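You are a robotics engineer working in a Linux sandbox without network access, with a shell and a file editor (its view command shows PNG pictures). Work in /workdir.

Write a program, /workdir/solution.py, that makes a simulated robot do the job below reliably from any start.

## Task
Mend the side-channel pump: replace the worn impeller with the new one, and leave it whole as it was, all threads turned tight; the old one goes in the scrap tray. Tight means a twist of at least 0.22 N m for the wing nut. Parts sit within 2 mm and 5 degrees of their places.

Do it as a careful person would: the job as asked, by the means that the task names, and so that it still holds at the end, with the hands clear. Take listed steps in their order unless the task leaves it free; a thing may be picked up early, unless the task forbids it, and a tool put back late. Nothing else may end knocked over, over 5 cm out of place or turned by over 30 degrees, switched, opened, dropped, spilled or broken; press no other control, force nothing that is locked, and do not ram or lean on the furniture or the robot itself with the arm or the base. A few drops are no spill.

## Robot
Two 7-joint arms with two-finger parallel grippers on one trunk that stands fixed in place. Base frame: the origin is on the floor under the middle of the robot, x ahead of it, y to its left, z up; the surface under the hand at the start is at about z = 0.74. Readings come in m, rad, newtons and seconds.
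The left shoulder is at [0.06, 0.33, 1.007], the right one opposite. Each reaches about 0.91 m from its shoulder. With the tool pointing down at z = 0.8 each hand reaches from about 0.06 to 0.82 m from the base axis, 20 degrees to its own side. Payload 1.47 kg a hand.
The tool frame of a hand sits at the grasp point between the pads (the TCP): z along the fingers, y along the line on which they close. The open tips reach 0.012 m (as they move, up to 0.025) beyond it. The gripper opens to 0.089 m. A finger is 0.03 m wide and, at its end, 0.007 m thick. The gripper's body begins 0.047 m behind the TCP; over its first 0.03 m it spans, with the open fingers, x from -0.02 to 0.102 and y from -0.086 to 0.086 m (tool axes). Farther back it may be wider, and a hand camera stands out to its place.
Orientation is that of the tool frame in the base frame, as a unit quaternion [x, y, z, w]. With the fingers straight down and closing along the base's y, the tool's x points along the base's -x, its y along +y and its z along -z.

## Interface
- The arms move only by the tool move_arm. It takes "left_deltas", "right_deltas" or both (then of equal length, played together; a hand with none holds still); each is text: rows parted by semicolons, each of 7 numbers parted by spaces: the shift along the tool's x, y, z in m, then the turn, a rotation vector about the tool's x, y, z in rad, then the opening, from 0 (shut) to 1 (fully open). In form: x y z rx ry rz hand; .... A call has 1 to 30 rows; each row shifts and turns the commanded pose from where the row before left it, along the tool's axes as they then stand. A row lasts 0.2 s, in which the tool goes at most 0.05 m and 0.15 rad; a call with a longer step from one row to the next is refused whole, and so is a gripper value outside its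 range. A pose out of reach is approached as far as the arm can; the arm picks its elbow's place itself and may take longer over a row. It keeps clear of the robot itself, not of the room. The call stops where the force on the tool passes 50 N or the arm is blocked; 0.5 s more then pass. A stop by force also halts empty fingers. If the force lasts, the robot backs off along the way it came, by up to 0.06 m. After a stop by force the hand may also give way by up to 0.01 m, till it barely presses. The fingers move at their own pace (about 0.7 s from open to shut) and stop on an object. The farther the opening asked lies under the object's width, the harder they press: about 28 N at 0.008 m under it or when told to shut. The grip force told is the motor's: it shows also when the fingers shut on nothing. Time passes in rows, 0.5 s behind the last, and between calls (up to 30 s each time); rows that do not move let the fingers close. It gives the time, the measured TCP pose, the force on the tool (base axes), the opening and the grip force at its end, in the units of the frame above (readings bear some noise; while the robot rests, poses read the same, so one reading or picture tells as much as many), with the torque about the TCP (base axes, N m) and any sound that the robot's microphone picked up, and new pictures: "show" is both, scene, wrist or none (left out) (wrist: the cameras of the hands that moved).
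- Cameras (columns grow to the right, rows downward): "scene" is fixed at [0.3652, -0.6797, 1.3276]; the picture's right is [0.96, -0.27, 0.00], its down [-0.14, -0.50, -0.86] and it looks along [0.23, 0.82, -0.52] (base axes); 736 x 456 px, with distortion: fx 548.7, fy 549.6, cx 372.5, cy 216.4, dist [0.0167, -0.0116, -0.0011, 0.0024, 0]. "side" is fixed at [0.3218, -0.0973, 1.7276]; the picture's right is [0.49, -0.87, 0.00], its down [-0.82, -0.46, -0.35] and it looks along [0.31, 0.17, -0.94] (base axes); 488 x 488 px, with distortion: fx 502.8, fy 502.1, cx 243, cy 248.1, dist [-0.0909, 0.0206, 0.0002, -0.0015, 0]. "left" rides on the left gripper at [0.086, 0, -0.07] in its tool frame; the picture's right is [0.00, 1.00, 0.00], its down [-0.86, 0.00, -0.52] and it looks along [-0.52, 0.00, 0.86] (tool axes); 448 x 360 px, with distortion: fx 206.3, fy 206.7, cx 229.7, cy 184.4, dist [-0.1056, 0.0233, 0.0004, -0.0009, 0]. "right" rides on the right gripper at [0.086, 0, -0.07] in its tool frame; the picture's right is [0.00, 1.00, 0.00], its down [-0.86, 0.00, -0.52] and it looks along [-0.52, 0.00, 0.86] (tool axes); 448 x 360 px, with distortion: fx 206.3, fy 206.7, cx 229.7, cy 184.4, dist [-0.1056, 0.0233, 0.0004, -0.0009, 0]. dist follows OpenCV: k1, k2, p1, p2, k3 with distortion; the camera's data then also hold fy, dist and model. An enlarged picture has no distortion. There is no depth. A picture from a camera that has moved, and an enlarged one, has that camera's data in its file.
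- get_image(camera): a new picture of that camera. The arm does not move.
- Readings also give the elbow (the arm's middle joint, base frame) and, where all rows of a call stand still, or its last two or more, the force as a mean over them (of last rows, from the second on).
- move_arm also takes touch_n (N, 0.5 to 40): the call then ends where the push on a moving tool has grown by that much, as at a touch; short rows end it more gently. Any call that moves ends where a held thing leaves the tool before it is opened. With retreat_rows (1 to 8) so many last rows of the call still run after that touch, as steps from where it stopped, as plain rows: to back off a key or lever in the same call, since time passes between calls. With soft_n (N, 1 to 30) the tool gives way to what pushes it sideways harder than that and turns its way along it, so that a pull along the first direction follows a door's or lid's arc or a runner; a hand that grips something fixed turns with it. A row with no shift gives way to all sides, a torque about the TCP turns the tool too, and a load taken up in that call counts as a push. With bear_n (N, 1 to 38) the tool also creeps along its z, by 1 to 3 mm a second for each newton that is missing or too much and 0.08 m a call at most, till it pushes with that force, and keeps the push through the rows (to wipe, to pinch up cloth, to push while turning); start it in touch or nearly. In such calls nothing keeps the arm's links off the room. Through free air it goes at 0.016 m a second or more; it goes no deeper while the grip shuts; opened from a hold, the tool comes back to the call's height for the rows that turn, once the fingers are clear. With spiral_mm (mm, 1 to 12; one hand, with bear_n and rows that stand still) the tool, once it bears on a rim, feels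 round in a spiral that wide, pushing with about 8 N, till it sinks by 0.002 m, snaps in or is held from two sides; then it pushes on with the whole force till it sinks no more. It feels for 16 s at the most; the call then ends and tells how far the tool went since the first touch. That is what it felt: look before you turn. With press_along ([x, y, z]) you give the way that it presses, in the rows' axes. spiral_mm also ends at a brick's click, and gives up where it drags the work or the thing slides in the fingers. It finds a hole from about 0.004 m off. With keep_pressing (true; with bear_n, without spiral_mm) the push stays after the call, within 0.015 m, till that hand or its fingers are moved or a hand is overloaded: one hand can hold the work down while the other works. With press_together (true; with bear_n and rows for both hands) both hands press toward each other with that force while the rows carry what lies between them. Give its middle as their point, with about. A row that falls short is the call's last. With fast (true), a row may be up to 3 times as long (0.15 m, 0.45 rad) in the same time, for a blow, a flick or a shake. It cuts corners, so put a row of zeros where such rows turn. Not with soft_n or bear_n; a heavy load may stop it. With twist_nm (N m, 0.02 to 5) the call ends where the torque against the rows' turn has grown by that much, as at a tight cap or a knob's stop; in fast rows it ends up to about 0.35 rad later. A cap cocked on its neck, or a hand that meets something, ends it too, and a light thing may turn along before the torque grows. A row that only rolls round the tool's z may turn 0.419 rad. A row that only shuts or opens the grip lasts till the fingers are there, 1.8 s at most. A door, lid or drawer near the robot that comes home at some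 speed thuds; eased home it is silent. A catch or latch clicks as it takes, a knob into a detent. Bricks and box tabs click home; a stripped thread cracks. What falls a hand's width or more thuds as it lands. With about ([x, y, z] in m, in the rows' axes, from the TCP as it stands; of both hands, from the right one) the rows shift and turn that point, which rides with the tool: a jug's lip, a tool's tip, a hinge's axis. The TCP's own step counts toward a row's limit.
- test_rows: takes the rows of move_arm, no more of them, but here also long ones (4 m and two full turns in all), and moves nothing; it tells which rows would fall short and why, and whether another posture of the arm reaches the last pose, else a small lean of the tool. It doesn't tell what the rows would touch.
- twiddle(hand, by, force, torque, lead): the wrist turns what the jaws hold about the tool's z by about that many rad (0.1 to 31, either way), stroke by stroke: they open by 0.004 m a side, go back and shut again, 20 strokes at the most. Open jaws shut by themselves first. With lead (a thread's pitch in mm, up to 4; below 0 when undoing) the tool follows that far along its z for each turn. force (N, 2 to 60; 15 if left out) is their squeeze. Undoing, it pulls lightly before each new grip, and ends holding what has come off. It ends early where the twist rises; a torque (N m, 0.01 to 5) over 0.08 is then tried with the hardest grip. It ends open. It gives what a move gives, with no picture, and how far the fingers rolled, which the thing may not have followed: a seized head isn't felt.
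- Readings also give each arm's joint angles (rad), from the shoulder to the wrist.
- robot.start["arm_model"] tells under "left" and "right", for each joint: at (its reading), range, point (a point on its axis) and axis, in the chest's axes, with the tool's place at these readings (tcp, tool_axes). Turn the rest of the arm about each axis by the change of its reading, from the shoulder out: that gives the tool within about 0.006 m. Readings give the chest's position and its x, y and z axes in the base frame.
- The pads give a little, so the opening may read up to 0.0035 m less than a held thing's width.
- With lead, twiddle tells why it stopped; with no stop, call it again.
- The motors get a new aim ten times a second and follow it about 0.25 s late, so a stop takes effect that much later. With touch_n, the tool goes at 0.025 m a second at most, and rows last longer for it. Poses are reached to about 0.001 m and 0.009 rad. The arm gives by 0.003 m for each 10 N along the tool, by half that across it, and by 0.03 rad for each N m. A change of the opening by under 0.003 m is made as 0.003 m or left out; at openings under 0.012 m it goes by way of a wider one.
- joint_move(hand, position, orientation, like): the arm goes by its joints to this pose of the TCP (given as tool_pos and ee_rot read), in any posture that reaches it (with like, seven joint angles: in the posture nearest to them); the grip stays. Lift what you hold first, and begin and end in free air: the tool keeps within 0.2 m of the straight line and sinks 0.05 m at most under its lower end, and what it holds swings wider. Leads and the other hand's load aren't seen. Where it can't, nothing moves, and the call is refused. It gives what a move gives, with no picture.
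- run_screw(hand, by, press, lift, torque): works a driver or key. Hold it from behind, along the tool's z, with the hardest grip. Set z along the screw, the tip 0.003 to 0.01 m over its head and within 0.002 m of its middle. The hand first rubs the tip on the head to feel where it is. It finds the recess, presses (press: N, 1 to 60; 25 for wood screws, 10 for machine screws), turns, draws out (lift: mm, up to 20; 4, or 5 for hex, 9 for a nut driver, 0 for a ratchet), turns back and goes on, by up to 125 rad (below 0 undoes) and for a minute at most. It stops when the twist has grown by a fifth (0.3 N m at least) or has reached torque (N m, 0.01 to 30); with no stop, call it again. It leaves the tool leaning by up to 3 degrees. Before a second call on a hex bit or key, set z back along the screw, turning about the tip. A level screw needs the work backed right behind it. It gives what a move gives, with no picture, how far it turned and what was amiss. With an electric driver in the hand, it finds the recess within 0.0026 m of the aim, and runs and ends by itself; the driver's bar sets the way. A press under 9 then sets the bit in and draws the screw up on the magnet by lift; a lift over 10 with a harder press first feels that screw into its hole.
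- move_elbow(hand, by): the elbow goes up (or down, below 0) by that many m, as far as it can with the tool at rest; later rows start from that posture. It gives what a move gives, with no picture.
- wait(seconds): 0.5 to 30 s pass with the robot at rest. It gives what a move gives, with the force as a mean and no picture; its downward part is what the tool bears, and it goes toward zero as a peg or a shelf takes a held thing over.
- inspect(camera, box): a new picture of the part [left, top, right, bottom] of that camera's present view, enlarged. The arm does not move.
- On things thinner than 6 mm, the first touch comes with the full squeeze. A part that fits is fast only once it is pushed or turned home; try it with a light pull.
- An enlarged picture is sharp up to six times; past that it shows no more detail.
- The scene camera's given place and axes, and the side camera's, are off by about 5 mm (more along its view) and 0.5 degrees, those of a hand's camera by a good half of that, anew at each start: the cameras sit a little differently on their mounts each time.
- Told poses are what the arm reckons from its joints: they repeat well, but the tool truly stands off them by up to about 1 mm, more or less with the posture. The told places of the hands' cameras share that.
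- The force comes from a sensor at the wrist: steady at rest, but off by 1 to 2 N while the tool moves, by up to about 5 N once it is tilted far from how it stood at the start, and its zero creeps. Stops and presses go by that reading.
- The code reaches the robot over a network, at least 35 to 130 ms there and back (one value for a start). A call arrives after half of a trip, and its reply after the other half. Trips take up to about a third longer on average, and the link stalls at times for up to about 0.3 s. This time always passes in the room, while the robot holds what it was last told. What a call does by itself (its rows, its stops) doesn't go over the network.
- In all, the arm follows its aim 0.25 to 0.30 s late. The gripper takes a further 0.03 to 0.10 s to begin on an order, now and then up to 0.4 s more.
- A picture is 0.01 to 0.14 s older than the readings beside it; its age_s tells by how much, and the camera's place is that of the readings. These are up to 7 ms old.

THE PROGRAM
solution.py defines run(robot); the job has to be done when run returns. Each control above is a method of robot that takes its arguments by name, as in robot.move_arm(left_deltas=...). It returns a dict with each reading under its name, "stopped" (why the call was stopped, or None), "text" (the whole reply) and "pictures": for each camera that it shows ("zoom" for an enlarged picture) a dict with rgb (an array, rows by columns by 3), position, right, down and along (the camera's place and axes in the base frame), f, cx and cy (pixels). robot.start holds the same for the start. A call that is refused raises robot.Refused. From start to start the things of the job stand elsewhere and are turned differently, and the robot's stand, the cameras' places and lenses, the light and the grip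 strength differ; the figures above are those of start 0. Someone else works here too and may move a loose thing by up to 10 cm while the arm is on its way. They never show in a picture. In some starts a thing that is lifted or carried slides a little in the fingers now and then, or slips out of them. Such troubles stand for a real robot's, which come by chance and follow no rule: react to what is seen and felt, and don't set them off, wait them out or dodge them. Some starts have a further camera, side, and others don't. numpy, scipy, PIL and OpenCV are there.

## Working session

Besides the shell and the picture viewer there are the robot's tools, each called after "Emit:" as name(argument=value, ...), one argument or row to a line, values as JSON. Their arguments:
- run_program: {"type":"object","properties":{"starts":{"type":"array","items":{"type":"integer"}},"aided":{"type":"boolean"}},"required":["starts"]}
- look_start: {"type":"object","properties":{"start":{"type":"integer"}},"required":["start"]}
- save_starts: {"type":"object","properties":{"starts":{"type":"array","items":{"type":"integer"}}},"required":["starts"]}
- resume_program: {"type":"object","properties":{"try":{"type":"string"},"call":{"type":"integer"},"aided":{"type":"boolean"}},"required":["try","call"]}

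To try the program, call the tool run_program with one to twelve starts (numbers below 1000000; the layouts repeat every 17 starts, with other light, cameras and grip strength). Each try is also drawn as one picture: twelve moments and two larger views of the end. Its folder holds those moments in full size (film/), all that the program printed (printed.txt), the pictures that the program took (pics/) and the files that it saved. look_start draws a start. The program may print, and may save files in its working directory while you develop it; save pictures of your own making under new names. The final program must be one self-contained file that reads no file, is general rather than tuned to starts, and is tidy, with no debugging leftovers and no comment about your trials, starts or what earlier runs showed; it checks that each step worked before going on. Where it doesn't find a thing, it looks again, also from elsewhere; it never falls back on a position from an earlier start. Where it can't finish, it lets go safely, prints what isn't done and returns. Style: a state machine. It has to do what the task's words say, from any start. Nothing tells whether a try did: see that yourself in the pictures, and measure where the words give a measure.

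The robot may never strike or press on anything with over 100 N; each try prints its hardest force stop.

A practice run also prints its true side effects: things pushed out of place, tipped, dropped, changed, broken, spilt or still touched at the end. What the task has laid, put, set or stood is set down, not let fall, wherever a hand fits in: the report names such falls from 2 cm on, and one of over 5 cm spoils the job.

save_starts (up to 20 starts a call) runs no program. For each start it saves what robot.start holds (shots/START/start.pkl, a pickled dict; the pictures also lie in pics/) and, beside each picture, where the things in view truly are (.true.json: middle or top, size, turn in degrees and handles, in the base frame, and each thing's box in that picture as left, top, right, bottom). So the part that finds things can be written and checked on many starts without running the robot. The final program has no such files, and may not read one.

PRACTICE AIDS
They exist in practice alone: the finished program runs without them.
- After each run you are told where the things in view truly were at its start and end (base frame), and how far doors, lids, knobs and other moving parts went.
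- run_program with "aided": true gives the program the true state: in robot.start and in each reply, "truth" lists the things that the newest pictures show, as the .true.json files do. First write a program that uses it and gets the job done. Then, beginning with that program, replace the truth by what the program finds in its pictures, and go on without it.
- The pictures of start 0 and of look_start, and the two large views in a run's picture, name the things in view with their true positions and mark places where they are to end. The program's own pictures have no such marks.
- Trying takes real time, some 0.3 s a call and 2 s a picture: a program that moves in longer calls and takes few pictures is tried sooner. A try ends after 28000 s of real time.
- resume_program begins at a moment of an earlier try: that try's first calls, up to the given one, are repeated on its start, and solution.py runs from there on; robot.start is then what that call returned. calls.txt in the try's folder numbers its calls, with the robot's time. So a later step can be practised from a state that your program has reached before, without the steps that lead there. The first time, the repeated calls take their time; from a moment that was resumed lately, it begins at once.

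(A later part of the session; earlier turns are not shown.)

```bash
cd /workdir
sed -n '344,352p;368,376p;404,414p' runs/016_start36/printed.txt | cut -c1-200; sed -n '412,424p' runs/016_start63/printed.txt | cut -c1-160; sed -n '157,178p' runs/016_start63/printed.txt | cut -c1-190
```

```text
     IN HAND True wing nut [ 0.51  0.59 28.48] askew 0.4
    #263 457.5 l settle<line_up n22 p[619.7 211.1 846.7] u40.0 l0.4 F[0.  0.5 0.1] Tz0.0 w16.8 e70 j[-0.3  0.6  0.6] 
    #264 458.3 l settle<line_up n1 p[620.5 211.6 846.1] u40.1 l0.3 F[0.  0.5 0. ] Tz0.0 w16.8 e70 j[-0.3  0.6  0.6] 
    #265 459.7 l start_thread<run_nut_on n6 p[619.7 213.2 843.2] u40.0 l0.3 F[-2.7  2.4  1.5] Tz0.02 w16.8 e70 j[-0.3  0.6  0.6] STOP
      ! 266 move_arm ['left hand out of reach, approached as far as the arm can: row 11 (row 11: joint 7 at its end (1 is at the shoulder); short by 0.0 m and 0.07 rad)']
    #266 462.5 l start_thread<run_nut_on n26 p[619.3 212.8 842. ] u-36.2 l0.1 F[-3.3  3.1  0.8] Tz-0.03 w16.8 e212 j[-0.8  1.5  1.7] 
    #267 463.7 l shift<comes_off n3 p[619.4 212.7 842. ] u-36.0 l0.1 F[-1.48  2.54 -7.05] Tz-0.04 w16.8 e212 j[-0.8  1.5  1.7] 
    #268 464.5 l comes_off<start_thread n1 p[619.4 212.7 842. ] u-36.0 l0.1 F[-3.9  4.  -1.5] Tz-0.03 w16.8 e212 j[-0.8  1.5  1.7] 
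    #269 470.7 l reach_for<stroke n17 p[619.9 212.6 841.1] u323.9 l0.2 F[0.  0.5 0.4] Tz0.0 w46.8 e161 j[-0.7  0.9  1.2] 
    #285 519.8 l reach_for<stroke n9 p[620.  212.1 847.2] u322.7 l0.3 F[0.4 0.8 0.1] Tz-0.01 w47.2 e157 j[-0.7  0.9  1.2] 
    #286 522.8 l stroke<run_nut_on n10 p[619.4 213.6 845.8] u142.0 l0.7 F[-5.2  2.5  1.1] Tz0.03 w4.1 e200 j[-0.8  1.2  1.5] 
    #287 524.4 l set_jaws<run_nut_on n1 p[619.6 214.  846. ] u141.8 l0.7 F[-0.41  0.45  0.3 ] Tz0.0 w46.8 e199 j[-0.8  1.2  1.5] 
done: screw the wing nuts on
== tighten call 287 t=524.4 real 745
    #288 525.2 l travel<hover n1 p[619.9 213.4 876.1] u142.3 l0.2 F[0.1 1.1 0.1] Tz-0.01 w46.8 e195 j[-0.8  1.2  1.5] 
    #289 526.8 l travel<hover n5 p[620.1 212.7 876.2] u34.7 l0.3 F[-0.4  0.6  0.6] Tz-0.01 w88.8 e205 j[-0.8  1.3  1.6] 
      * 290 move_elbow left [-0.3   0.5   0.6   1.73 -0.32  1.01 -2.32]
      ! 290 move_elbow ['left hand out of reach, approached as far as the arm can: row 1']
== tighten call 320 t=567.6 real 812
    #321 569.1 l travel<hover n3 p[618.8 211.5 876.1] u35.0 l0.4 F[-0.3  0.1  1. ] Tz0.0 w88.8 e58 j[-0.3  0.5  0.6] 
   view 39 #322 left see_on_stud<tighten_nut j[-0.28  0.49  0.58  1.74 -0.3   1.   -2.33]
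     match v39 NUT_SHAPE [620.  212.4 807.8] y-48.8 t0.0 = 0.54
trouble: a wing nut isn't seen on its stud
== tighten call 322 t=569.1 real 814
    #323 570.9 l travel<hover n1 p[619.9 212.8 878.3] u35.0 l0.3 F[0.  0.5 0.5] Tz0.0 w88.8 e58 j[-0.3  0.5  0.6] 
   view 40 #324 left see_on_stud<tighten_nut j[-0.28  0.49  0.58  1.73 -0.31  1.01 -2.33]
     match v40 NUT_SHAPE [619.9 212.4 808. ] y-50.0 t0.0 = 0.79
    #325 575.0 l reach_for<turn_tight n14 p[620.4 213.2 877.8] u322.0 l0.3 F[-0.2  0.7  0.4] Tz-0.01 w46.8 e23 j[ 0.4  0.4 -0.2] 
    #326 576.2 l reach_for<turn_tight n3 p[620.  212.1 846.2] u321.8 l0.3 F[0.  0.3 0.3] Tz-0.01 w46.8 e26 j[ 0.4  0.5 -0.2] 
    #316 553.7 l turn_tight<tighten_nut n2 p[618.6  87.4 845.6] u213.8 l0.3 F[ 1.2 -0.6  0.4] Tz-0.02 w4.0 e4 j[0.4 0.6 0. ] 
    #317 554.5 l turn_tight<tighten_nut n1 p[618.6  87.5 845.5] u210.9 l0.3 F[-0.6 -0.2  0.5] Tz0.06 w4.0 e5 j[0.4 0.6 0. ] 
    #318 555.9 l turn_tight<tighten_nut n4 p[618.7  88.2 845.3] u180.9 l0.3 F[ 1.6 -1.2  0.4] Tz0.41 w4.3 e15 j[0.3 0.6 0.1] 
     twist 4 0.195
    #323 561.4 l turn_tight<tighten_nut n3 p[618.7  88.5 845.3] u162.4 l0.5 F[0.2 1.6 0.3] Tz0.75 w5.8 e21 j[0.3 0.6 0.2] 
     twist 4 0.700
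    #328 566.8 l set_jaws<turn_tight n1 p[618.5  87.5 846.2] u161.3 l0.5 F[-0.03  0.48  0.39] Tz0.01 w47.2 e22 j[0.3 0.6 0.2] 
    #329 567.7 l travel<hover n1 p[618.6  87.8 876.6] u161.2 l0.5 F[0.  0.2 0.6] Tz0.0 w46.8 e21 j[0.2 0.6 0.2] 
    #330 569.6 l travel<hover n6 p[618.8  87.8 876.7] u34.7 l0.3 F[-0.2  0.3  0.3] Tz0.0 w88.9 e65 j[-0.   0.6  0.6] 
    #331 570.4 l travel<hover n1 p[618.9  87.8 876.9] u34.9 l0.3 F[-0.3  0.1  0.3] Tz0.0 w88.9 e65 j[-0.   0.6  0.6] 
   view 42 #332 left see_on_stud<tighten_nut j[-0.04  0.63  0.59  1.54 -0.38  1.09 -2.3 ]
     match v42 NUT_SHAPE [618.9  87.8 806.8] y140.4 t0.1 = 0.78
a wing nut is tight at 0.69 N m
    #125 233.9 l lift_off<take n8 p[620.  149.6 851.7] u327.8 l0.6 F[ 0.4  0.3 -3.5] Tz-0.01 w41.8 e19 j[ 0.5  0.5 -0.2] 
    #126 234.8 l travel<set_down n1 p[619.8 149.  876.9] u327.9 l0.6 F[ 0.4  0.3 -2.9] Tz-0.01 w41.8 e18 j[ 0.5  0.5 -0.2] 
    #127 237.0 l travel<set_down n8 p[570.  359.8 877.4] u325.0 l0.2 F[ 0.1  0.1 -3.2] Tz0.01 w41.8 e23 j[ 0.3  0.3 -0.4] 
      ! 128 move_arm ['heard: thud', 'stopped in row 4 (left hand): the held thing left the tool']
trouble: the port plate slipped out of the fingers
    #129 239.5 l set_jaws<empty_hands n1 p[570.4 360.1 816.9] u325.0 l0.3 F[0.29 0.27 0.47] Tz0.0 w47.2 e31 j[ 0.3  0.4 -0.3] 
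== lift_plate call 129 t=239.5 real 338
    #130 240.5 l travel<hover n2 p[569.9 359.4 876.9] u325.1 l0.3 F[0.2 0.2 0.1] Tz0.0 w47.2 e23 j[ 0.3  0.3 -0.4] 
    #131 241.8 l travel<hover n1 p[571.  361.1 893.4] u324.9 l0.2 F[0.3 0.3 0.3] Tz0.0 w88.6 e21 j[ 0.3  0.2 -0.4] 
   view 18 #132 left sight<locate j[ 0.29  0.23 -0.37  1.99  0.11  0.94  2.45]
     match v18 PLATE_SHAPE [555.1 374.5 780.9] y19.9 t6.3 = 0.29
     like v18 port plate [555.1 374.5 780.9] y19.9 t6.3 = 0.29 (m 0.29 share 0.84 tint [0.23 0.06]) [([0.572, 0.361, 0.749], -71.0, 0)]
    #133 243.0 l travel<hover n2 p[569.2 358.8 969.3] u325.2 l0.0 F[ 0.4  0.  -0.4] Tz0.0 w88.6 e13 j[ 0.3  0.1 -0.4] 
   view 19 #134 left overlook<search j[ 0.3   0.14 -0.38  1.87  0.06  1.14  2.49]
   view 20 #135 left spots<search j[ 0.3   0.14 -0.38  1.87  0.06  1.14  2.49]
     match v20 PLATE_SHAPE [570.8 360.3 740. ] y19.8 t0.0 = 0.85
     like v20 port plate [570.8 360.3 740. ] y19.8 t0.0 = 0.85 (m 0.85 share 0.73 tint [0.23 0.06]) [([0.572, 0.361, 0.749], -71.0, 0)]
    #136 244.6 l travel<hover n3 p[571.4 360.8 877.4] u325.0 l0.1 F[0.4 0.4 0.6] Tz0.0 w88.6 e23 j[ 0.3  0.3 -0.4] 
   view 21 #137 left sight<locate j[ 0.28  0.26 -0.36  2.    0.11  0.9   2.45]
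     match v21 PLATE_SHAPE [570.8 360.2 738.9] y19.7 t0.3 = 0.84
     like v21 port plate [570.8 360.2 738.9] y19.7 t0.3 = 0.84 (m 0.84 share 0.72 tint [0.22 0.06]) [([0.572, 0.361, 0.749], -71.0, 0)]
done: take the port plate off
```

```bash
cd /workdir && ls && wc -l src/* && cat build.sh && cat src/a_head.py src/b_shapes.py
```

```text
__pycache__
build.sh
dev
pics
runs
shots
solution.py
src
start0
tmp
   89 src/a_head.py
  160 src/b_shapes.py
  189 src/c_view.py
  232 src/d_hand.py
  305 src/e_bench.py
  427 src/f_job.py
 1402 total
#!/bin/bash
# ./build.sh [extra dev files...]
cd /workdir; cat src/[a-z]_*.py "$@" > solution.py; python -m py_compile solution.py && wc -l solution.py
"""Replace the impeller of the side-channel pump.

The parts are found by fitting their shapes to the edges in the wrist cameras' pictures. A state
machine takes the pump apart, scraps the worn impeller, and builds the pump up with the new one.
Poses are 4 x 4 matrices; a part's origin is the middle of its foot, with z along its axis.
"""
import enum
import functools
import math

import cv2
import numpy as np
from scipy.optimize import least_squares
from scipy.spatial import ConvexHull
from scipy.spatial.transform import Rotation

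MM = 0.001
DEG = math.pi / 180
BENCH = 0.74
UP = np.array([0.0, 0.0, 1.0])


# ---------------------------------------------------------------- poses

def pose(position=(0, 0, 0), turn=(0, 0, 0)):
    """Pose from a position and a rotation vector."""
    matrix = np.eye(4)
    matrix[:3, :3] = cv2.Rodrigues(np.array(turn, float))[0]
    matrix[:3, 3] = position
    return matrix


def level(position=(0, 0, 0), yaw=0.0):
    return pose(position, (0, 0, yaw))


def lifted(matrix, height):
    return pose((0, 0, height)) @ matrix


def nudged(matrix, step):
    """Shift a pose and turn it about its own origin, both along the outer frame's axes."""
    moved = pose(turn=step[3:]) @ matrix
    moved[:3, 3] = matrix[:3, 3] + step[:3]
    return moved


def inverse(matrix):
    return np.linalg.inv(matrix)


def apply(matrix, points):
    return np.asarray(points, float) @ matrix[:3, :3].T + matrix[:3, 3]


def turn_between(start, end):
    """Rotation vector from one pose to another, in the first one's axes."""
    return Rotation.from_matrix(start[:3, :3].T @ end[:3, :3]).as_rotvec()


def heading(matrix):
    """Yaw of a part, or of a tool that points down, taken from its y axis."""
    return math.atan2(-matrix[0, 1], matrix[1, 1])


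def pointing(position, yaw, lean=(0, 0, 0)):
    """Pose of a tool that points down at this yaw and is then leant by a rotation vector."""
    return pose(position, lean) @ level(yaw=yaw) @ pose(turn=(0, math.pi, 0))


def yaw_and_lean(tool):
    axis = np.cross(-UP, tool[:3, 2])
    lean = axis * math.atan2(np.linalg.norm(axis), -tool[2, 2]) / max(np.linalg.norm(axis), 1e-9)
    return heading(pose(turn=-lean) @ tool), lean


def tilt(matrix):
    return math.acos(np.clip(matrix[2, 2], -1, 1))


def wrapped(angle, period=2 * math.pi):
    return (angle + period / 2) % period - period / 2


def apart(first, second):
    """Horizontal distance between two poses."""
    return float(np.linalg.norm(first[:2, 3] - second[:2, 3]))


# ---------------------------------------------------------------- shapes

class Shape:
    """A body made of convex solids, with the rims of its holes. Both are given as points in mm."""

    def __init__(self, solids, rims=(), spacing=2.5):
        self.solids = [np.asarray(solid, float) * MM for solid in solids]
        self.planes = []
        lines = []
        for solid in self.solids:
            hull = ConvexHull(solid)
            self.planes.append(np.unique(hull.equations.round(6), axis=0))
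            for face, neighbours in enumerate(hull.neighbors):
                for other in neighbours[neighbours > face]:
                    ends = solid[np.intersect1d(hull.simplices[face], hull.simplices[other])]
                    normals = hull.equations[[face, other], :3]
                    if normals[0] @ normals[1] < 0.9999:
                        lines.append((*ends, *normals, normals[0] @ normals[1] < 0.85))
        for points, facing in rims:
            points = np.asarray(points, float) * MM
            lines += [(a, b, facing * UP, facing * UP, True)
                      for a, b in zip(points, np.roll(points, 1, axis=0))]
        samples = []
        for a, b, left, right, sharp in lines:
            length = np.linalg.norm(b - a)
            count = max(1, round(length / (spacing * MM)))
            samples += [(a + (b - a) * (i + 0.5) / count, (b - a) / length, left, right, sharp)
                        for i in range(count)]
        self.points, self.tangents, self.left, self.right, self.sharp = map(np.array, zip(*samples))
        self.corners = np.vstack(self.solids)
        self.core = np.vstack([0.4 * solid.mean(0) + 0.6 * solid for solid in self.solids])
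        self.middle = (self.corners.min(0) + self.corners.max(0)) / 2
        self.radius = float(np.linalg.norm(self.corners - self.middle, axis=1).max())

    def hides(self, points, eye):
        """Which of the points this shape hides from the eye (all in the shape's frame)."""
        hidden = np.zeros(len(points), bool)
        for planes in self.planes:
            height = points @ planes[:, :3].T + planes[:, 3] + 0.15 * MM
            slope = (eye - points) @ planes[:, :3].T
            crossing = -height / np.where(np.abs(slope) < 1e-12, 1e-12, slope)
            enters = np.where(slope < 0, crossing, 0).max(1)
            leaves = np.where(slope >= 0, crossing, 1).min(1)
            hidden |= np.maximum(enters, 0) < np.minimum(leaves, 1)
        return hidden

    def edges(self, at, eye, screens, most=None):
        """Points and tangents of the edges that are seen from the eye."""
        own_eye = apply(inverse(at), eye)
        sight = own_eye - self.points
        left, right = (sight * self.left).sum(1) > 0, (sight * self.right).sum(1) > 0
        index = np.flatnonzero((left != right) | (self.sharp & left))
        if most and len(index) > most:
            index = np.random.default_rng(0).choice(index, most, replace=False)
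        index = index[~self.hides(self.points[index], own_eye)]
        index = index[in_sight(apply(at, self.points[index]), eye, screens)]
        return self.points[index], self.tangents[index]

    def clearance(self, points):
        """A lower bound of each point's distance from the shape, below zero inside it."""
        return np.min([(points @ planes[:, :3].T + planes[:, 3]).max(1) for planes in self.planes], 0)


def in_sight(points, eye, screens):
    """Which of the points none of the screens, (shape, pose) pairs, hides from the eye."""
    seen = np.ones(len(points), bool)
    for shape, at in screens:
        seen &= ~shape.hides(apply(inverse(at), points), apply(inverse(at), eye))
    return seen


def ring(radius, z, y=0.0, sides=None):
    sides = sides or int(np.clip(4 * round(radius * 0.7), 16, 48))
    angles = np.arange(sides) * 2 * math.pi / sides
    return np.column_stack([radius * np.sin(angles), y + radius * np.cos(angles), np.full(sides, z)])


def lathed(profile, y=0.0, sides=None):
    """Solid of revolution from (radius, z) pairs."""
    sides = sides or len(ring(max(radius for radius, _ in profile), 0))
    return np.vstack([ring(radius, z, y, sides) for radius, z in profile])


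def block(xs, ys, zs):
    return np.array([(x, y, z) for x in xs for y in ys for z in zs], float)


def flange(bottom, top):
    """The two-eared outline that housing, plate and cover share."""
    return np.vstack([ring(radius, z, y, 36) for z in (bottom, top)
                      for radius, y in ((43, 0), (13, STUD_Y), (13, -STUD_Y))])


def stacked(*pieces):
    """Solids and rims of several (solids, rims, height) pieces, one above the other."""
    return ([solid + (0, 0, z) for solids, _, z in pieces for solid in solids],
            [(points + (0, 0, z), facing) for _, rims, z in pieces for points, facing in rims])


STUD_Y = 62.0
STUDS = (-STUD_Y, STUD_Y)
IMPELLER_Z, PLATE_Z, COVER_Z, NUT_Z, SHAFT_TOP, STUD_TOP = 30.5, 44.0, 49.0, 68.0, 53.0, 75.8
PITCH = 1.25 * MM

HOUSING = ([block((-63.4, 63.4), (-93.2, 93.2), (0, 10.7)), lathed([(41, 11), (41, 31.5)]), flange(31.5, 44),
            lathed([(11, -61), (11, -30)])[:, [2, 0, 1]] + (0, 0, 23.3),
            lathed([(11.8, -72), (11.8, -61)])[:, [2, 0, 1]] + (0, 0, 23.3)]
           + [lathed([(4, 44), (4, STUD_TOP - 1.2), (2.8, STUD_TOP)], y) for y in STUDS],
           [(ring(32.8, 44), 1)])
SHAFT = [lathed([(5.8, 30), (5.8, 50.7), (3.75, SHAFT_TOP)], sides=6)], []
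PORT = np.array([(r * math.cos(a * DEG), r * math.sin(a * DEG), 5.2)
                 for r, way in ((24, 1), (31, -1)) for a in range(-28 * way, 29 * way, 8 * way)])
PLATE = ([flange(0, 5.2), lathed([(21, 5.2), (21, 17), (19.6, 18.4)])],
         [(ring(13, 18.4), 1), (PORT, 1), (PORT * (-1, 1, 1), 1), (ring(13, 0), -1)]
         + [(ring(4.9, z, y), facing) for y in STUDS for z, facing in ((5.2, 1), (0, -1))])
COVER = ([flange(0, 7.6), lathed([(33, 7.6), (33, 17.5)]), lathed([(18, 17.5), (18, 37.1), (17.1, 38)])]
         + [lathed([(10.9, 7.6), (10.9, 18.3), (10.2, 19)], y) for y in STUDS],
         [(ring(11.8, 38), 1)]
         + [(ring(4.8, z, y), facing) for y in STUDS for z, facing in ((19, 1), (0, -1))])
IMPELLER = ([lathed([(17.8, 0), (17.8, 13.4)]), lathed([(12.05, 13.4), (12.05, 27.2), (11.2, 28)])]
            + [apply(level(yaw=k * 30 * DEG), block((17, 31.9), (-1.55, 1.55), (0, 13.4)))
               for k in range(12)],
            [(ring(6.1, 28, sides=6), 1), (ring(6.1, 0, sides=6), -1)])
WING = [(6.5, 3), (11.1, 3.9), (19, 11.8), (19.4, 17.8), (15.8, 20.8), (11, 19.2), (6, 10.8)]
NUT = ([lathed([(8.45, 0), (8.45, 9.3), (6.9, 10.7)])]
       + [np.array([(way * x, y, z) for x, z in WING for y in (-2, 2)]) for way in (1, -1)],
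       [(ring(4.25, 10.7), 1), (ring(4.25, 0), -1)])
TRAY = ([block((-60, 60), (-70, 70), (0, 4))]
        + [block((way * 56, way * 60), (-70, 70), (0, 35)) for way in (1, -1)]
        + [block((-60, 60), (way * 66, way * 70), (0, 35)) for way in (1, -1)], [])

CLOSED_PUMP = Shape(*stacked((*HOUSING, 0), (*PLATE, PLATE_Z), (*COVER, COVER_Z)))
OPEN_PUMP = Shape(*HOUSING)
SHAFT_SHAPE = Shape(*SHAFT, spacing=0.7)
PLATE_SHAPE = Shape(*PLATE)
COVER_SHAPE = Shape(*COVER)
IMPELLER_SHAPE = Shape(*IMPELLER, spacing=1.5)
BORE_SHAPE = Shape([lathed([(6.1, 27.9), (6.1, 28)], sides=6)], spacing=0.7)
NUT_SHAPE = Shape(*NUT, spacing=0.8)
TRAY_SHAPE = Shape(*TRAY, spacing=4)


def fingertip(opening):
    """How far the fingertips reach beyond the TCP at this opening."""
    return math.sqrt(0.055 ** 2 - (opening / 2 - 0.009) ** 2) - 0.030


@functools.lru_cache(maxsize=None)
def gripper_shape(opening):
    """Fingers, links, body and camera in the tool's frame."""
    inner, tip = opening / 2 / MM, fingertip(opening) / MM
    solids = [block((-20, 40), (-60, 60), (-150, -47)), block((60, 102), (-18, 18), (-100, -80))]
    for way in (1, -1):
        solids += [block((-15, 15), (way * inner, way * (inner + 7.5)), (tip - 45, tip)),
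                   block((-15, 15), (way * inner, way * (inner + 15)), (tip - 45, tip - 15)),
                   np.vstack([block((-16, 16), (way * (inner + 2), way * (inner + 30)), (tip - 32,)),
                              block((-16, 16), (way * 5, way * (inner + 42)), (-47,))])]
    return Shape(solids, spacing=6)
```

```bash
cd /workdir && cat src/c_view.py src/d_hand.py
```

```text
# ---------------------------------------------------------------- pictures and fitting

# Leeway of a fit: the spread that is expected of the three shifts and the three turns.
STANDING = (20 * MM, 20 * MM, 0.1 * MM, 0.1 * DEG, 0.1 * DEG, 20 * DEG)
LOOSE = (20 * MM, 20 * MM, 10 * MM, 10 * DEG, 10 * DEG, 20 * DEG)
ON_STUD = (0.1 * MM, 0.1 * MM, 5 * MM, 0.1 * DEG, 0.1 * DEG, 20 * DEG)
IN_JAWS = (1.5 * MM, 0.7 * MM, 2 * MM, 0.5 * DEG, 3 * DEG, 3 * DEG)
MOUNT = (3 * MM,) * 3 + (0.4 * DEG,) * 3
GOOD_MATCH = 0.45


class View:
    """A picture with its camera's pose and the things that stand in its way."""

    def __init__(self, picture, mount, screens, bench_tint=0.0):
        self.rgb = picture["rgb"]
        self.size = np.array(self.rgb.shape[1::-1])
        self.focal = np.array([picture["f"], picture.get("fy", picture["f"])])
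        self.centre = np.array([picture["cx"], picture["cy"]])
        self.told = pose(picture["position"])
        self.told[:3, :3] = np.column_stack([picture["right"], picture["down"], picture["along"]])
        self.screens = screens
        self.tone = cv2.GaussianBlur(np.sqrt(self.rgb.astype(np.float32) + 4), (0, 0), 0.8)
        self.faint = max(0.12, 2.2 * float(np.median(np.linalg.norm(np.diff(self.tone, axis=0), axis=2))))
        self.tint = 2 * np.log(self.tone[..., ::2] / self.tone[..., 1:2]) - bench_tint
        self.remount(mount)

    def remount(self, mount):
        """Correct the camera's told pose by a shift and a turn in its own axes."""
        self.camera = self.told @ pose(mount[:3], mount[3:])
        self.eye = self.camera[:3, 3]

    def project(self, points):
        seen = (np.atleast_2d(points) - self.eye) @ self.camera[:3, :3]
        return self.centre + self.focal * seen[:, :2] / np.maximum(seen[:, 2:], 1e-3)

    def on_plane(self, pixel, z):
        """The point at height z that a pixel shows."""
        ray = self.camera[:3, :3] @ [*((pixel - self.centre) / self.focal), 1]
        return self.eye + ray * (z - self.eye[2]) / min(ray[2], -0.05)

    def inside(self, pixels):
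        return ((pixels >= 2) & (pixels < self.size - 3)).all(-1)

    def scale(self, point):
        """Pixels per metre at a point."""
        return self.focal[0] / max(0.01, (point - self.eye) @ self.camera[:3, 2])

    def tints_at(self, points):
        """Red and blue against green, less the bench's, at those points that are in the picture."""
        pixels = self.project(points)
        columns, rows = np.round(pixels[self.inside(pixels) & in_sight(points, self.eye, self.screens)]).T
        return self.tint[rows.astype(int), columns.astype(int)]

    def shows_bare_bench(self, points):
        tints = self.tints_at(points)
        return len(tints) == len(points) and np.linalg.norm(tints, axis=1).max() < 0.16

    def patches(self, thing):
        """Pixels in the middle of the patches that have the thing's colour, the clearest first."""
        mask = thing.has_tint(self.tint).astype(np.float32)
        width = 0.5 * thing.shape.radius * self.scale(self.on_plane(self.centre, BENCH))
        response = cv2.GaussianBlur(mask, (0, 0), width) - cv2.GaussianBlur(mask, (0, 0), 2.5 * width)
        peaks = (response == cv2.dilate(response, np.ones((round(3 * width),) * 2))) & (response > 0.03)
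        return np.argwhere(peaks)[np.argsort(-response[peaks])][:, ::-1]

    def outline(self, shape, at, most=None):
        """The shape's edge points in this picture: own coordinates, pixels, normals in the picture."""
        points, tangents = shape.edges(at, self.eye, self.screens, most)
        pixels = self.project(apply(at, points))
        along = self.project(apply(at, points + 1e-4 * tangents)) - pixels
        normals = along[:, ::-1] * (1, -1) / (np.linalg.norm(along, axis=1, keepdims=True) + 1e-9)
        inside = self.inside(pixels)
        return points[inside], pixels[inside], normals[inside]

    def nearest_edges(self, pixels, normals, reach):
        """Offset to the best edge across each normal, and how clear that edge is (0 to 1)."""
        if not len(pixels):
            return np.zeros(0), np.zeros(0)
        offsets = np.arange(-reach - 0.25, reach + 0.26, 0.25)
        grid = pixels[:, None] + normals[:, None] * offsets[:, None]

        def slope(way):
            ahead, behind = (cv2.remap(self.tone, (grid + half * way[:, None]).astype(np.float32), None,
                                       cv2.INTER_LINEAR, borderMode=cv2.BORDER_REPLICATE) for half in (0.5, -0.5))
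            return np.linalg.norm(ahead - behind, axis=2)

        across, along = slope(normals), slope(normals[:, ::-1] * (1, -1))
        peak = (across[:, 1:-1] >= across[:, 2:]) & (across[:, 1:-1] > across[:, :-2])
        strength = (across * np.clip(2 - 3.5 * along / (across + 1e-6), 0, 1))[:, 1:-1] * peak
        best = (np.sqrt(strength) * np.exp(-(offsets[1:-1] / reach) ** 2)).argmax(1)
        index = np.arange(len(best)), best + 1
        aligned = np.clip(2 - 3.5 * along[index] / (across[index] + 1e-6), 0, 1)
        return offsets[best + 1], np.clip(strength[index[0], best] / self.faint - 0.6, 0, 1) * aligned

    def match(self, shape, at):
        """The share of the shape's visible edges that the picture shows."""
        _, pixels, normals = self.outline(shape, at)
        if len(pixels) < 25:
            return 0.0
        slack = max(1.0, 0.3 * MM * self.scale(at[:3, 3]))
        offsets, clear = self.nearest_edges(pixels, normals, 2 * slack)
        return float(np.mean(clear * np.exp(-0.5 * (offsets / slack) ** 2)))

    def likeness(self, thing, at):
        """The match of a thing's edges, or zero if what lies there has another colour."""
        tints = self.tints_at(apply(at, thing.shape.core))
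        return self.match(thing.shape, at) if len(tints) and thing.has_tint(tints).mean() > 0.3 else 0.0

    def sweep(self, shape, guesses, span, keep=3):
        """Slide each guessed pose over the picture, up to `span` away, and return the best places."""
        scale = self.scale(apply(guesses[0], shape.middle))
        shrink = min(1.0, 45 / (shape.radius * scale))
        small = cv2.resize(self.tone, None, fx=shrink, fy=shrink, interpolation=cv2.INTER_AREA)
        across, down = (cv2.Sobel(small, cv2.CV_32F, *order) / 8 for order in ((1, 0), (0, 1)))
        xx, yy, xy = (across ** 2).sum(2), (down ** 2).sum(2), (across * down).sum(2)
        strength, direction = np.sqrt(xx + yy), 0.5 * np.arctan2(2 * xy, xx - yy)
        clear = np.clip(strength / max(0.15, 3 * float(np.median(strength))) - 0.3, 0, 1)
        reach, bins = max(2, round(span * scale * shrink)), 12
        maps = [cv2.dilate(clear * np.cos(direction - k * math.pi / bins) ** 8, np.ones((3, 3)))
                for k in range(bins)]
        maps = [np.pad(cv2.GaussianBlur(response, (0, 0), 0.8), reach + 1) for response in maps]
        found = []
        for guess in guesses:
            _, pixels, normals = self.outline(shape, guess, most=350)
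            total = np.zeros((2 * reach + 1, 2 * reach + 1), np.float32)
            kinds = np.round(np.arctan2(normals[:, 1], normals[:, 0]) * bins / math.pi).astype(int) % bins
            for (u, v), kind in zip(np.round((pixels + 0.5) * shrink + 0.5).astype(int), kinds):
                total += maps[kind][v:v + 2 * reach + 1, u:u + 2 * reach + 1]
            _, best, _, peak = cv2.minMaxLoc(total)
            old = apply(guess, shape.middle)
            new = self.on_plane(self.project(old)[0] + (np.array(peak) - reach) / shrink, old[2])
            found.append((best / (len(pixels) + 10), pose(new - old) @ guess))
        return [at for _, at in sorted(found, key=lambda pair: -pair[0])[:keep]]

    def best_fit(self, shape, guesses, span, leeway):
        fits = [fit([self], shape, guess, leeway) for guess in self.sweep(shape, guesses, span)]
        return max(fits, key=lambda at: self.match(shape, at))


def edge_pairs(view, shape, at, reach):
    """Points of the shape's edges, with the pixel, the normal and the weight of each one's match."""
    points, pixels, normals = view.outline(shape, at)
    offsets, clear = view.nearest_edges(pixels, normals, reach)
    return view, points, pixels + normals * offsets[:, None], normals, np.sqrt(clear)


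def solve(placed, x, pairs, noise):
    """The x, in units of its leeway, at which the pose placed(x) agrees best with the edge pairs."""
    weights = np.concatenate([pair[4] for pair in pairs])

    def errors(x):
        at = placed(x)
        misses = np.concatenate([((view.project(apply(at, points)) - pixels) * normals).sum(1)
                                 for view, points, pixels, normals, _ in pairs])
        return np.concatenate([0.3 * weights * np.sign(misses) * np.sqrt(np.log1p((misses / noise) ** 2)), x])

    return least_squares(errors, x, method="lm", ftol=1e-4, max_nfev=12 * len(x)).x


def fit(views, shape, at, leeway, frame=np.eye(4), reaches=(8, 5, 3, 2, 1.5)):
    """Move a pose, within a leeway along the frame's axes, until the shape's edges lie on the pictures'."""
    start, x = inverse(frame) @ at, np.zeros(6)

    def placed(x):
        return frame @ nudged(start, x * leeway)

    for reach in reaches:
        x = solve(placed, x, [edge_pairs(view, shape, placed(x), reach) for view in views], 0.35 * reach)
    return placed(x)


def fit_mount(views, shape, poses):
    """The camera's mount, and the pose of a standing shape, from where each view alone puts it."""
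    x = np.zeros(12)

    def placed(x):
        for view in views:
            view.remount(x[6:] * MOUNT)
        return nudged(poses[0], x[:6] * STANDING)

    pairs = [edge_pairs(view, shape, at, 2) for view, at in zip(views, poses)]
    for noise in (20, 4):
        x = solve(placed, x, pairs, noise)
    for reach in (4, 3, 2, 1.5, 1.5):
        x = solve(placed, x, [edge_pairs(view, shape, placed(x), reach) for view in views], 0.35 * reach)
    return x[6:] * MOUNT, placed(x)


# ---------------------------------------------------------------- the hands

FULL_OPENING = 0.089
TRAVEL_Z = BENCH + 0.137
# A hand's wind is its roll against the arm's plane: 0 with the camera toward the shoulder. The
# wrist can't roll through that place, so all turns stay between these two winds.
LEAST_WIND, MOST_WIND = 20 * DEG, 340 * DEG
EASY_WIND = 35 * DEG
ARM_LENGTH = 0.641
NO_TURN = (0, 0, 0)


class Trouble(Exception):
    """A step didn't work out."""


class Hand:
    """One arm with its gripper and camera. Every move is reckoned from the measured pose."""

    def __init__(self, robot, side):
        self.robot, self.side = robot, side
        self.sign = 1 if side == "left" else -1
        self.shoulder = np.array([0.06, 0.33 * self.sign, 1.007])
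        self.reading = robot.start
        self.lens = self.reading["pictures"][side]
        self.mount = np.zeros(6)
        self.camera = inverse(self.tool) @ View(self.lens, self.mount, []).camera
        self.bench_tint = None
        self.jaws = FULL_OPENING
        self.part = None
        self.held = None

    def read(self, name):
        return np.array(self.reading[f"{self.side}_{name}"])

    @property
    def tool(self):
        return pose(self.read("tool_pos"), Rotation.from_quat(self.read("ee_rot")).as_rotvec())

    @property
    def opening(self):
        return float(self.read("gripper_width"))

    @property
    def force(self):
        return self.read("mean force" if f"{self.side}_mean force" in self.reading else "ft_force")

    def twist(self, samples):
        """The mean torque about the vertical over some readings at rest."""
        torques = []
        for _ in range(samples):
            self.reading = self.robot.wait(seconds=0.5)
            torques.append(self.read("wrist_torque")[2])
        return float(np.mean(torques))

    # ---- reach

    def bearing(self, position):
        return math.atan2(position[1] - self.shoulder[1], position[0] - self.shoulder[0])

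    def wind(self, tool):
        return self.sign * (yaw_and_lean(tool)[0] - self.bearing(tool[:3, 3])) % (2 * math.pi)

    def wound(self):
        """The present wind, told from its twin a full turn away by the wrist's own angle."""
        wrist = self.read("joint angles")[6] + math.pi
        return wrist + wrapped(self.wind(self.tool) - wrist)

    def easy_wind(self):
        """The present wind, kept away from the wrist's stops."""
        return float(np.clip(self.wound(), EASY_WIND, 2 * math.pi - EASY_WIND))

    def over(self, position, z=TRAVEL_Z, wind=EASY_WIND):
        """The tool pose that points down over a place."""
        return pointing((*position[:2], z), self.bearing(position) + self.sign * wind)

    def reaches(self, tool):
        axis = tool[:3, 2]
        back = tool[:3, 3] - 0.247 * axis - self.shoulder
        outward = back - axis * (back @ axis)
        return np.linalg.norm(back - 0.076 * outward / np.linalg.norm(outward)) <= ARM_LENGTH

    def leant_out(self, tool):
        """The pose, leant outward about its point as far as the arm needs to reach it."""
        bearing = self.bearing(tool[:3, 3])
        for angle in np.arange(0, 41) * DEG:
            leant = nudged(tool, angle * np.array([0, 0, 0, math.sin(bearing), -math.cos(bearing), 0]))
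            if self.reaches(leant):
                return leant
        raise Trouble(f"a place is out of the {self.side} hand's reach")

    # ---- rows

    def row(self, shift=(0, 0, 0), turn=NO_TURN):
        return (*shift, *turn, min(1.0, self.jaws / FULL_OPENING))

    def rows_along(self, poses):
        return [self.row((inverse(a) @ b)[:3, 3], turn_between(a, b)) for a, b in zip(poses, poses[1:])]

    def rows_to(self, goal, step):
        """Rows of a straight move to a pose, rolling the way that the wrist can go."""
        start = self.tool
        (yaw, lean), (end_yaw, end_lean) = yaw_and_lean(start), yaw_and_lean(goal)
        shift, turn = goal[:3, 3] - start[:3, 3], wrapped(end_yaw - yaw)
        if abs(turn) > 5 * DEG or np.linalg.norm(shift) > 0.05:
            turn = (self.sign * (self.wind(goal) - self.wound())
                    + self.bearing(goal[:3, 3]) - self.bearing(start[:3, 3]))
        swing = abs(turn) + np.linalg.norm(end_lean - lean)
        count = max(1, math.ceil(np.linalg.norm(shift) / step), math.ceil(swing / 0.145))
        return self.rows_along([pointing(start[:3, 3] + t * shift, yaw + t * turn, lean + t * (end_lean - lean))
                                for t in np.linspace(0, 1, count + 1)])

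    def rows_to_roll(self, angle, advance=0.0, step=0.4):
        count = max(1, math.ceil(abs(angle) / step))
        return [self.row((0, 0, advance / count), (0, 0, angle / count))] * count

    def play(self, rows, **options):
        """Run the rows, and tell whether a touch or twist that was asked for ended them."""
        for first in range(0, len(rows), 30):
            text = "; ".join(" ".join(f"{value:.6f}" for value in row) for row in rows[first:first + 30])
            self.reading = self.robot.move_arm(**{f"{self.side}_deltas": text}, **options)
            stopped = self.reading["stopped"] or ""
            if self.part and ("left the tool" in stopped or self.opening < 0.5 * self.part.width):
                raise Trouble(f"the {self.let_go().name} slipped out of the fingers")
            if "asked" in stopped:
                return True
            if stopped:
                raise Trouble(stopped)
        return False

    # ---- moves

    def move(self, goal, step=0.045, **options):
        touched = self.play(self.rows_to(goal, step), **options)
        if not touched and not options and np.linalg.norm(self.tool[:3, 3] - goal[:3, 3]) > 0.01:
            raise Trouble(f"the {self.side} arm fell short of its aim")
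        return touched

    def shift(self, vector):
        """Shift the arm's aim, also where something holds the tool back, and come to rest."""
        self.play([self.row(self.tool[:3, :3].T @ vector), self.row(), self.row()])

    def settle(self, goal):
        """Move to a pose, and take out what the joints' friction leaves."""
        self.move(goal, 0.02)
        for _ in range(4):
            error = inverse(self.tool) @ goal
            turn = turn_between(self.tool, goal)
            if np.abs(error[:3, 3] / (1, 1, 4)).max() < 0.3 * MM and np.abs(turn).max() < 0.35 * DEG:
                break
            self.play([self.row(0.7 * error[:3, 3], 0.7 * turn)])

    def travel(self, goal, jaws=None):
        """Go to a pose, or over it, at a height that clears everything on the bench."""
        step = 0.03 if self.part else 0.045
        if self.tool[2, 3] < TRAVEL_Z - 0.01:
            self.move(self.leant_out(lifted(self.tool, TRAVEL_Z - self.tool[2, 3])), step)
        self.jaws = jaws or self.jaws
        goal = self.leant_out(lifted(goal, max(0.0, TRAVEL_Z - goal[2, 3])))
        roll = self.sign * (self.wound() - self.wind(goal))
        if abs(roll) > 1 + 4 * apart(goal, self.tool):
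            self.play(self.rows_to_roll(roll, step=0.25 if self.part else 0.4))
        if apart(goal, self.tool) > 0.05:
            self.raise_elbow()
        self.move(goal, step)
        self.raise_elbow()

    def elbow_swing(self):
        """How far the elbow stands out of the upright plane through shoulder and tool."""
        bearing = self.bearing(self.tool[:3, 3])
        return abs((self.read("elbow") - self.shoulder) @ (-math.sin(bearing), math.cos(bearing), 0))

    def raise_elbow(self):
        """Undo the sideways creep of the elbow that comes with rolling the wrist."""
        if self.elbow_swing() > 0.08:
            self.reading = self.robot.move_elbow(hand=self.side, by=0.2)

    def contorted(self):
        """Whether the shoulder has wound up so far that the arm needs a new posture."""
        return abs(self.read("joint angles")[0] + self.sign * self.bearing(self.tool[:3, 3])) > 1.2

    def take_posture(self, goal):
        """Go by the joints to a pose, with the elbow up and the wrist in the arm's plane."""
        like = [-self.sign * self.bearing(goal[:3, 3]), 0.5, 0, 1.6, 0, 1.1, self.wind(goal) - math.pi]
        self.reading = self.robot.joint_move(
            hand=self.side, position=goal[:3, 3].tolist(),
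            orientation=Rotation.from_matrix(goal[:3, :3]).as_quat().tolist(), like=like)

    def set_jaws(self, opening):
        self.jaws = opening
        self.play([self.row()])

    def askew(self):
        """The angle between the held part's axis and the fingers."""
        return math.pi - tilt(self.held)

    def let_go(self):
        """Note that the held part has left the hand where it is now."""
        part, self.part = self.part, None
        part.at = self.tool @ self.held
        return part

    def release(self):
        self.let_go()
        self.set_jaws(min(FULL_OPENING, self.opening + 0.020))

    # ---- pictures

    def look(self, centre=None, radius=None, past_part=False):
        """An enlarged picture of a ball round a point, or one of the camera's whole view."""
        size = np.array(self.lens["rgb"].shape[1::-1])
        box = np.array([(0, 0), size])
        if centre is not None:
            seen = apply(inverse(self.tool @ self.camera), centre)
            flat = seen[:2] / max(seen[2], 0.01)
            k1, k2 = self.lens["dist"][:2]
            bend = 1 + k1 * min(flat @ flat, 2) + k2 * min(flat @ flat, 2) ** 2
            pixel = np.clip((self.lens["cx"], self.lens["cy"]) + self.lens["f"] * bend * flat, 0, size)
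            half = size / size[1] * max(30, self.lens["f"] * radius / max(seen[2], 0.01))
            box = np.clip([pixel - half, pixel + half], 0, size)
        picture = self.robot.inspect(camera=self.side, box=[int(edge) for edge in box.flat])["pictures"]["zoom"]
        screens = [(gripper_shape(round(self.opening, 3)), self.tool)]
        if past_part:
            screens.append((self.part.shape, self.tool @ self.held))
        if self.bench_tint is None and centre is None:
            tint = View(picture, self.mount, screens).tint
            self.bench_tint = np.median(tint[:len(tint) // 2].reshape(-1, 2), axis=0)
        if self.bench_tint is None:
            self.look()
        return View(picture, self.mount, screens, self.bench_tint)
```

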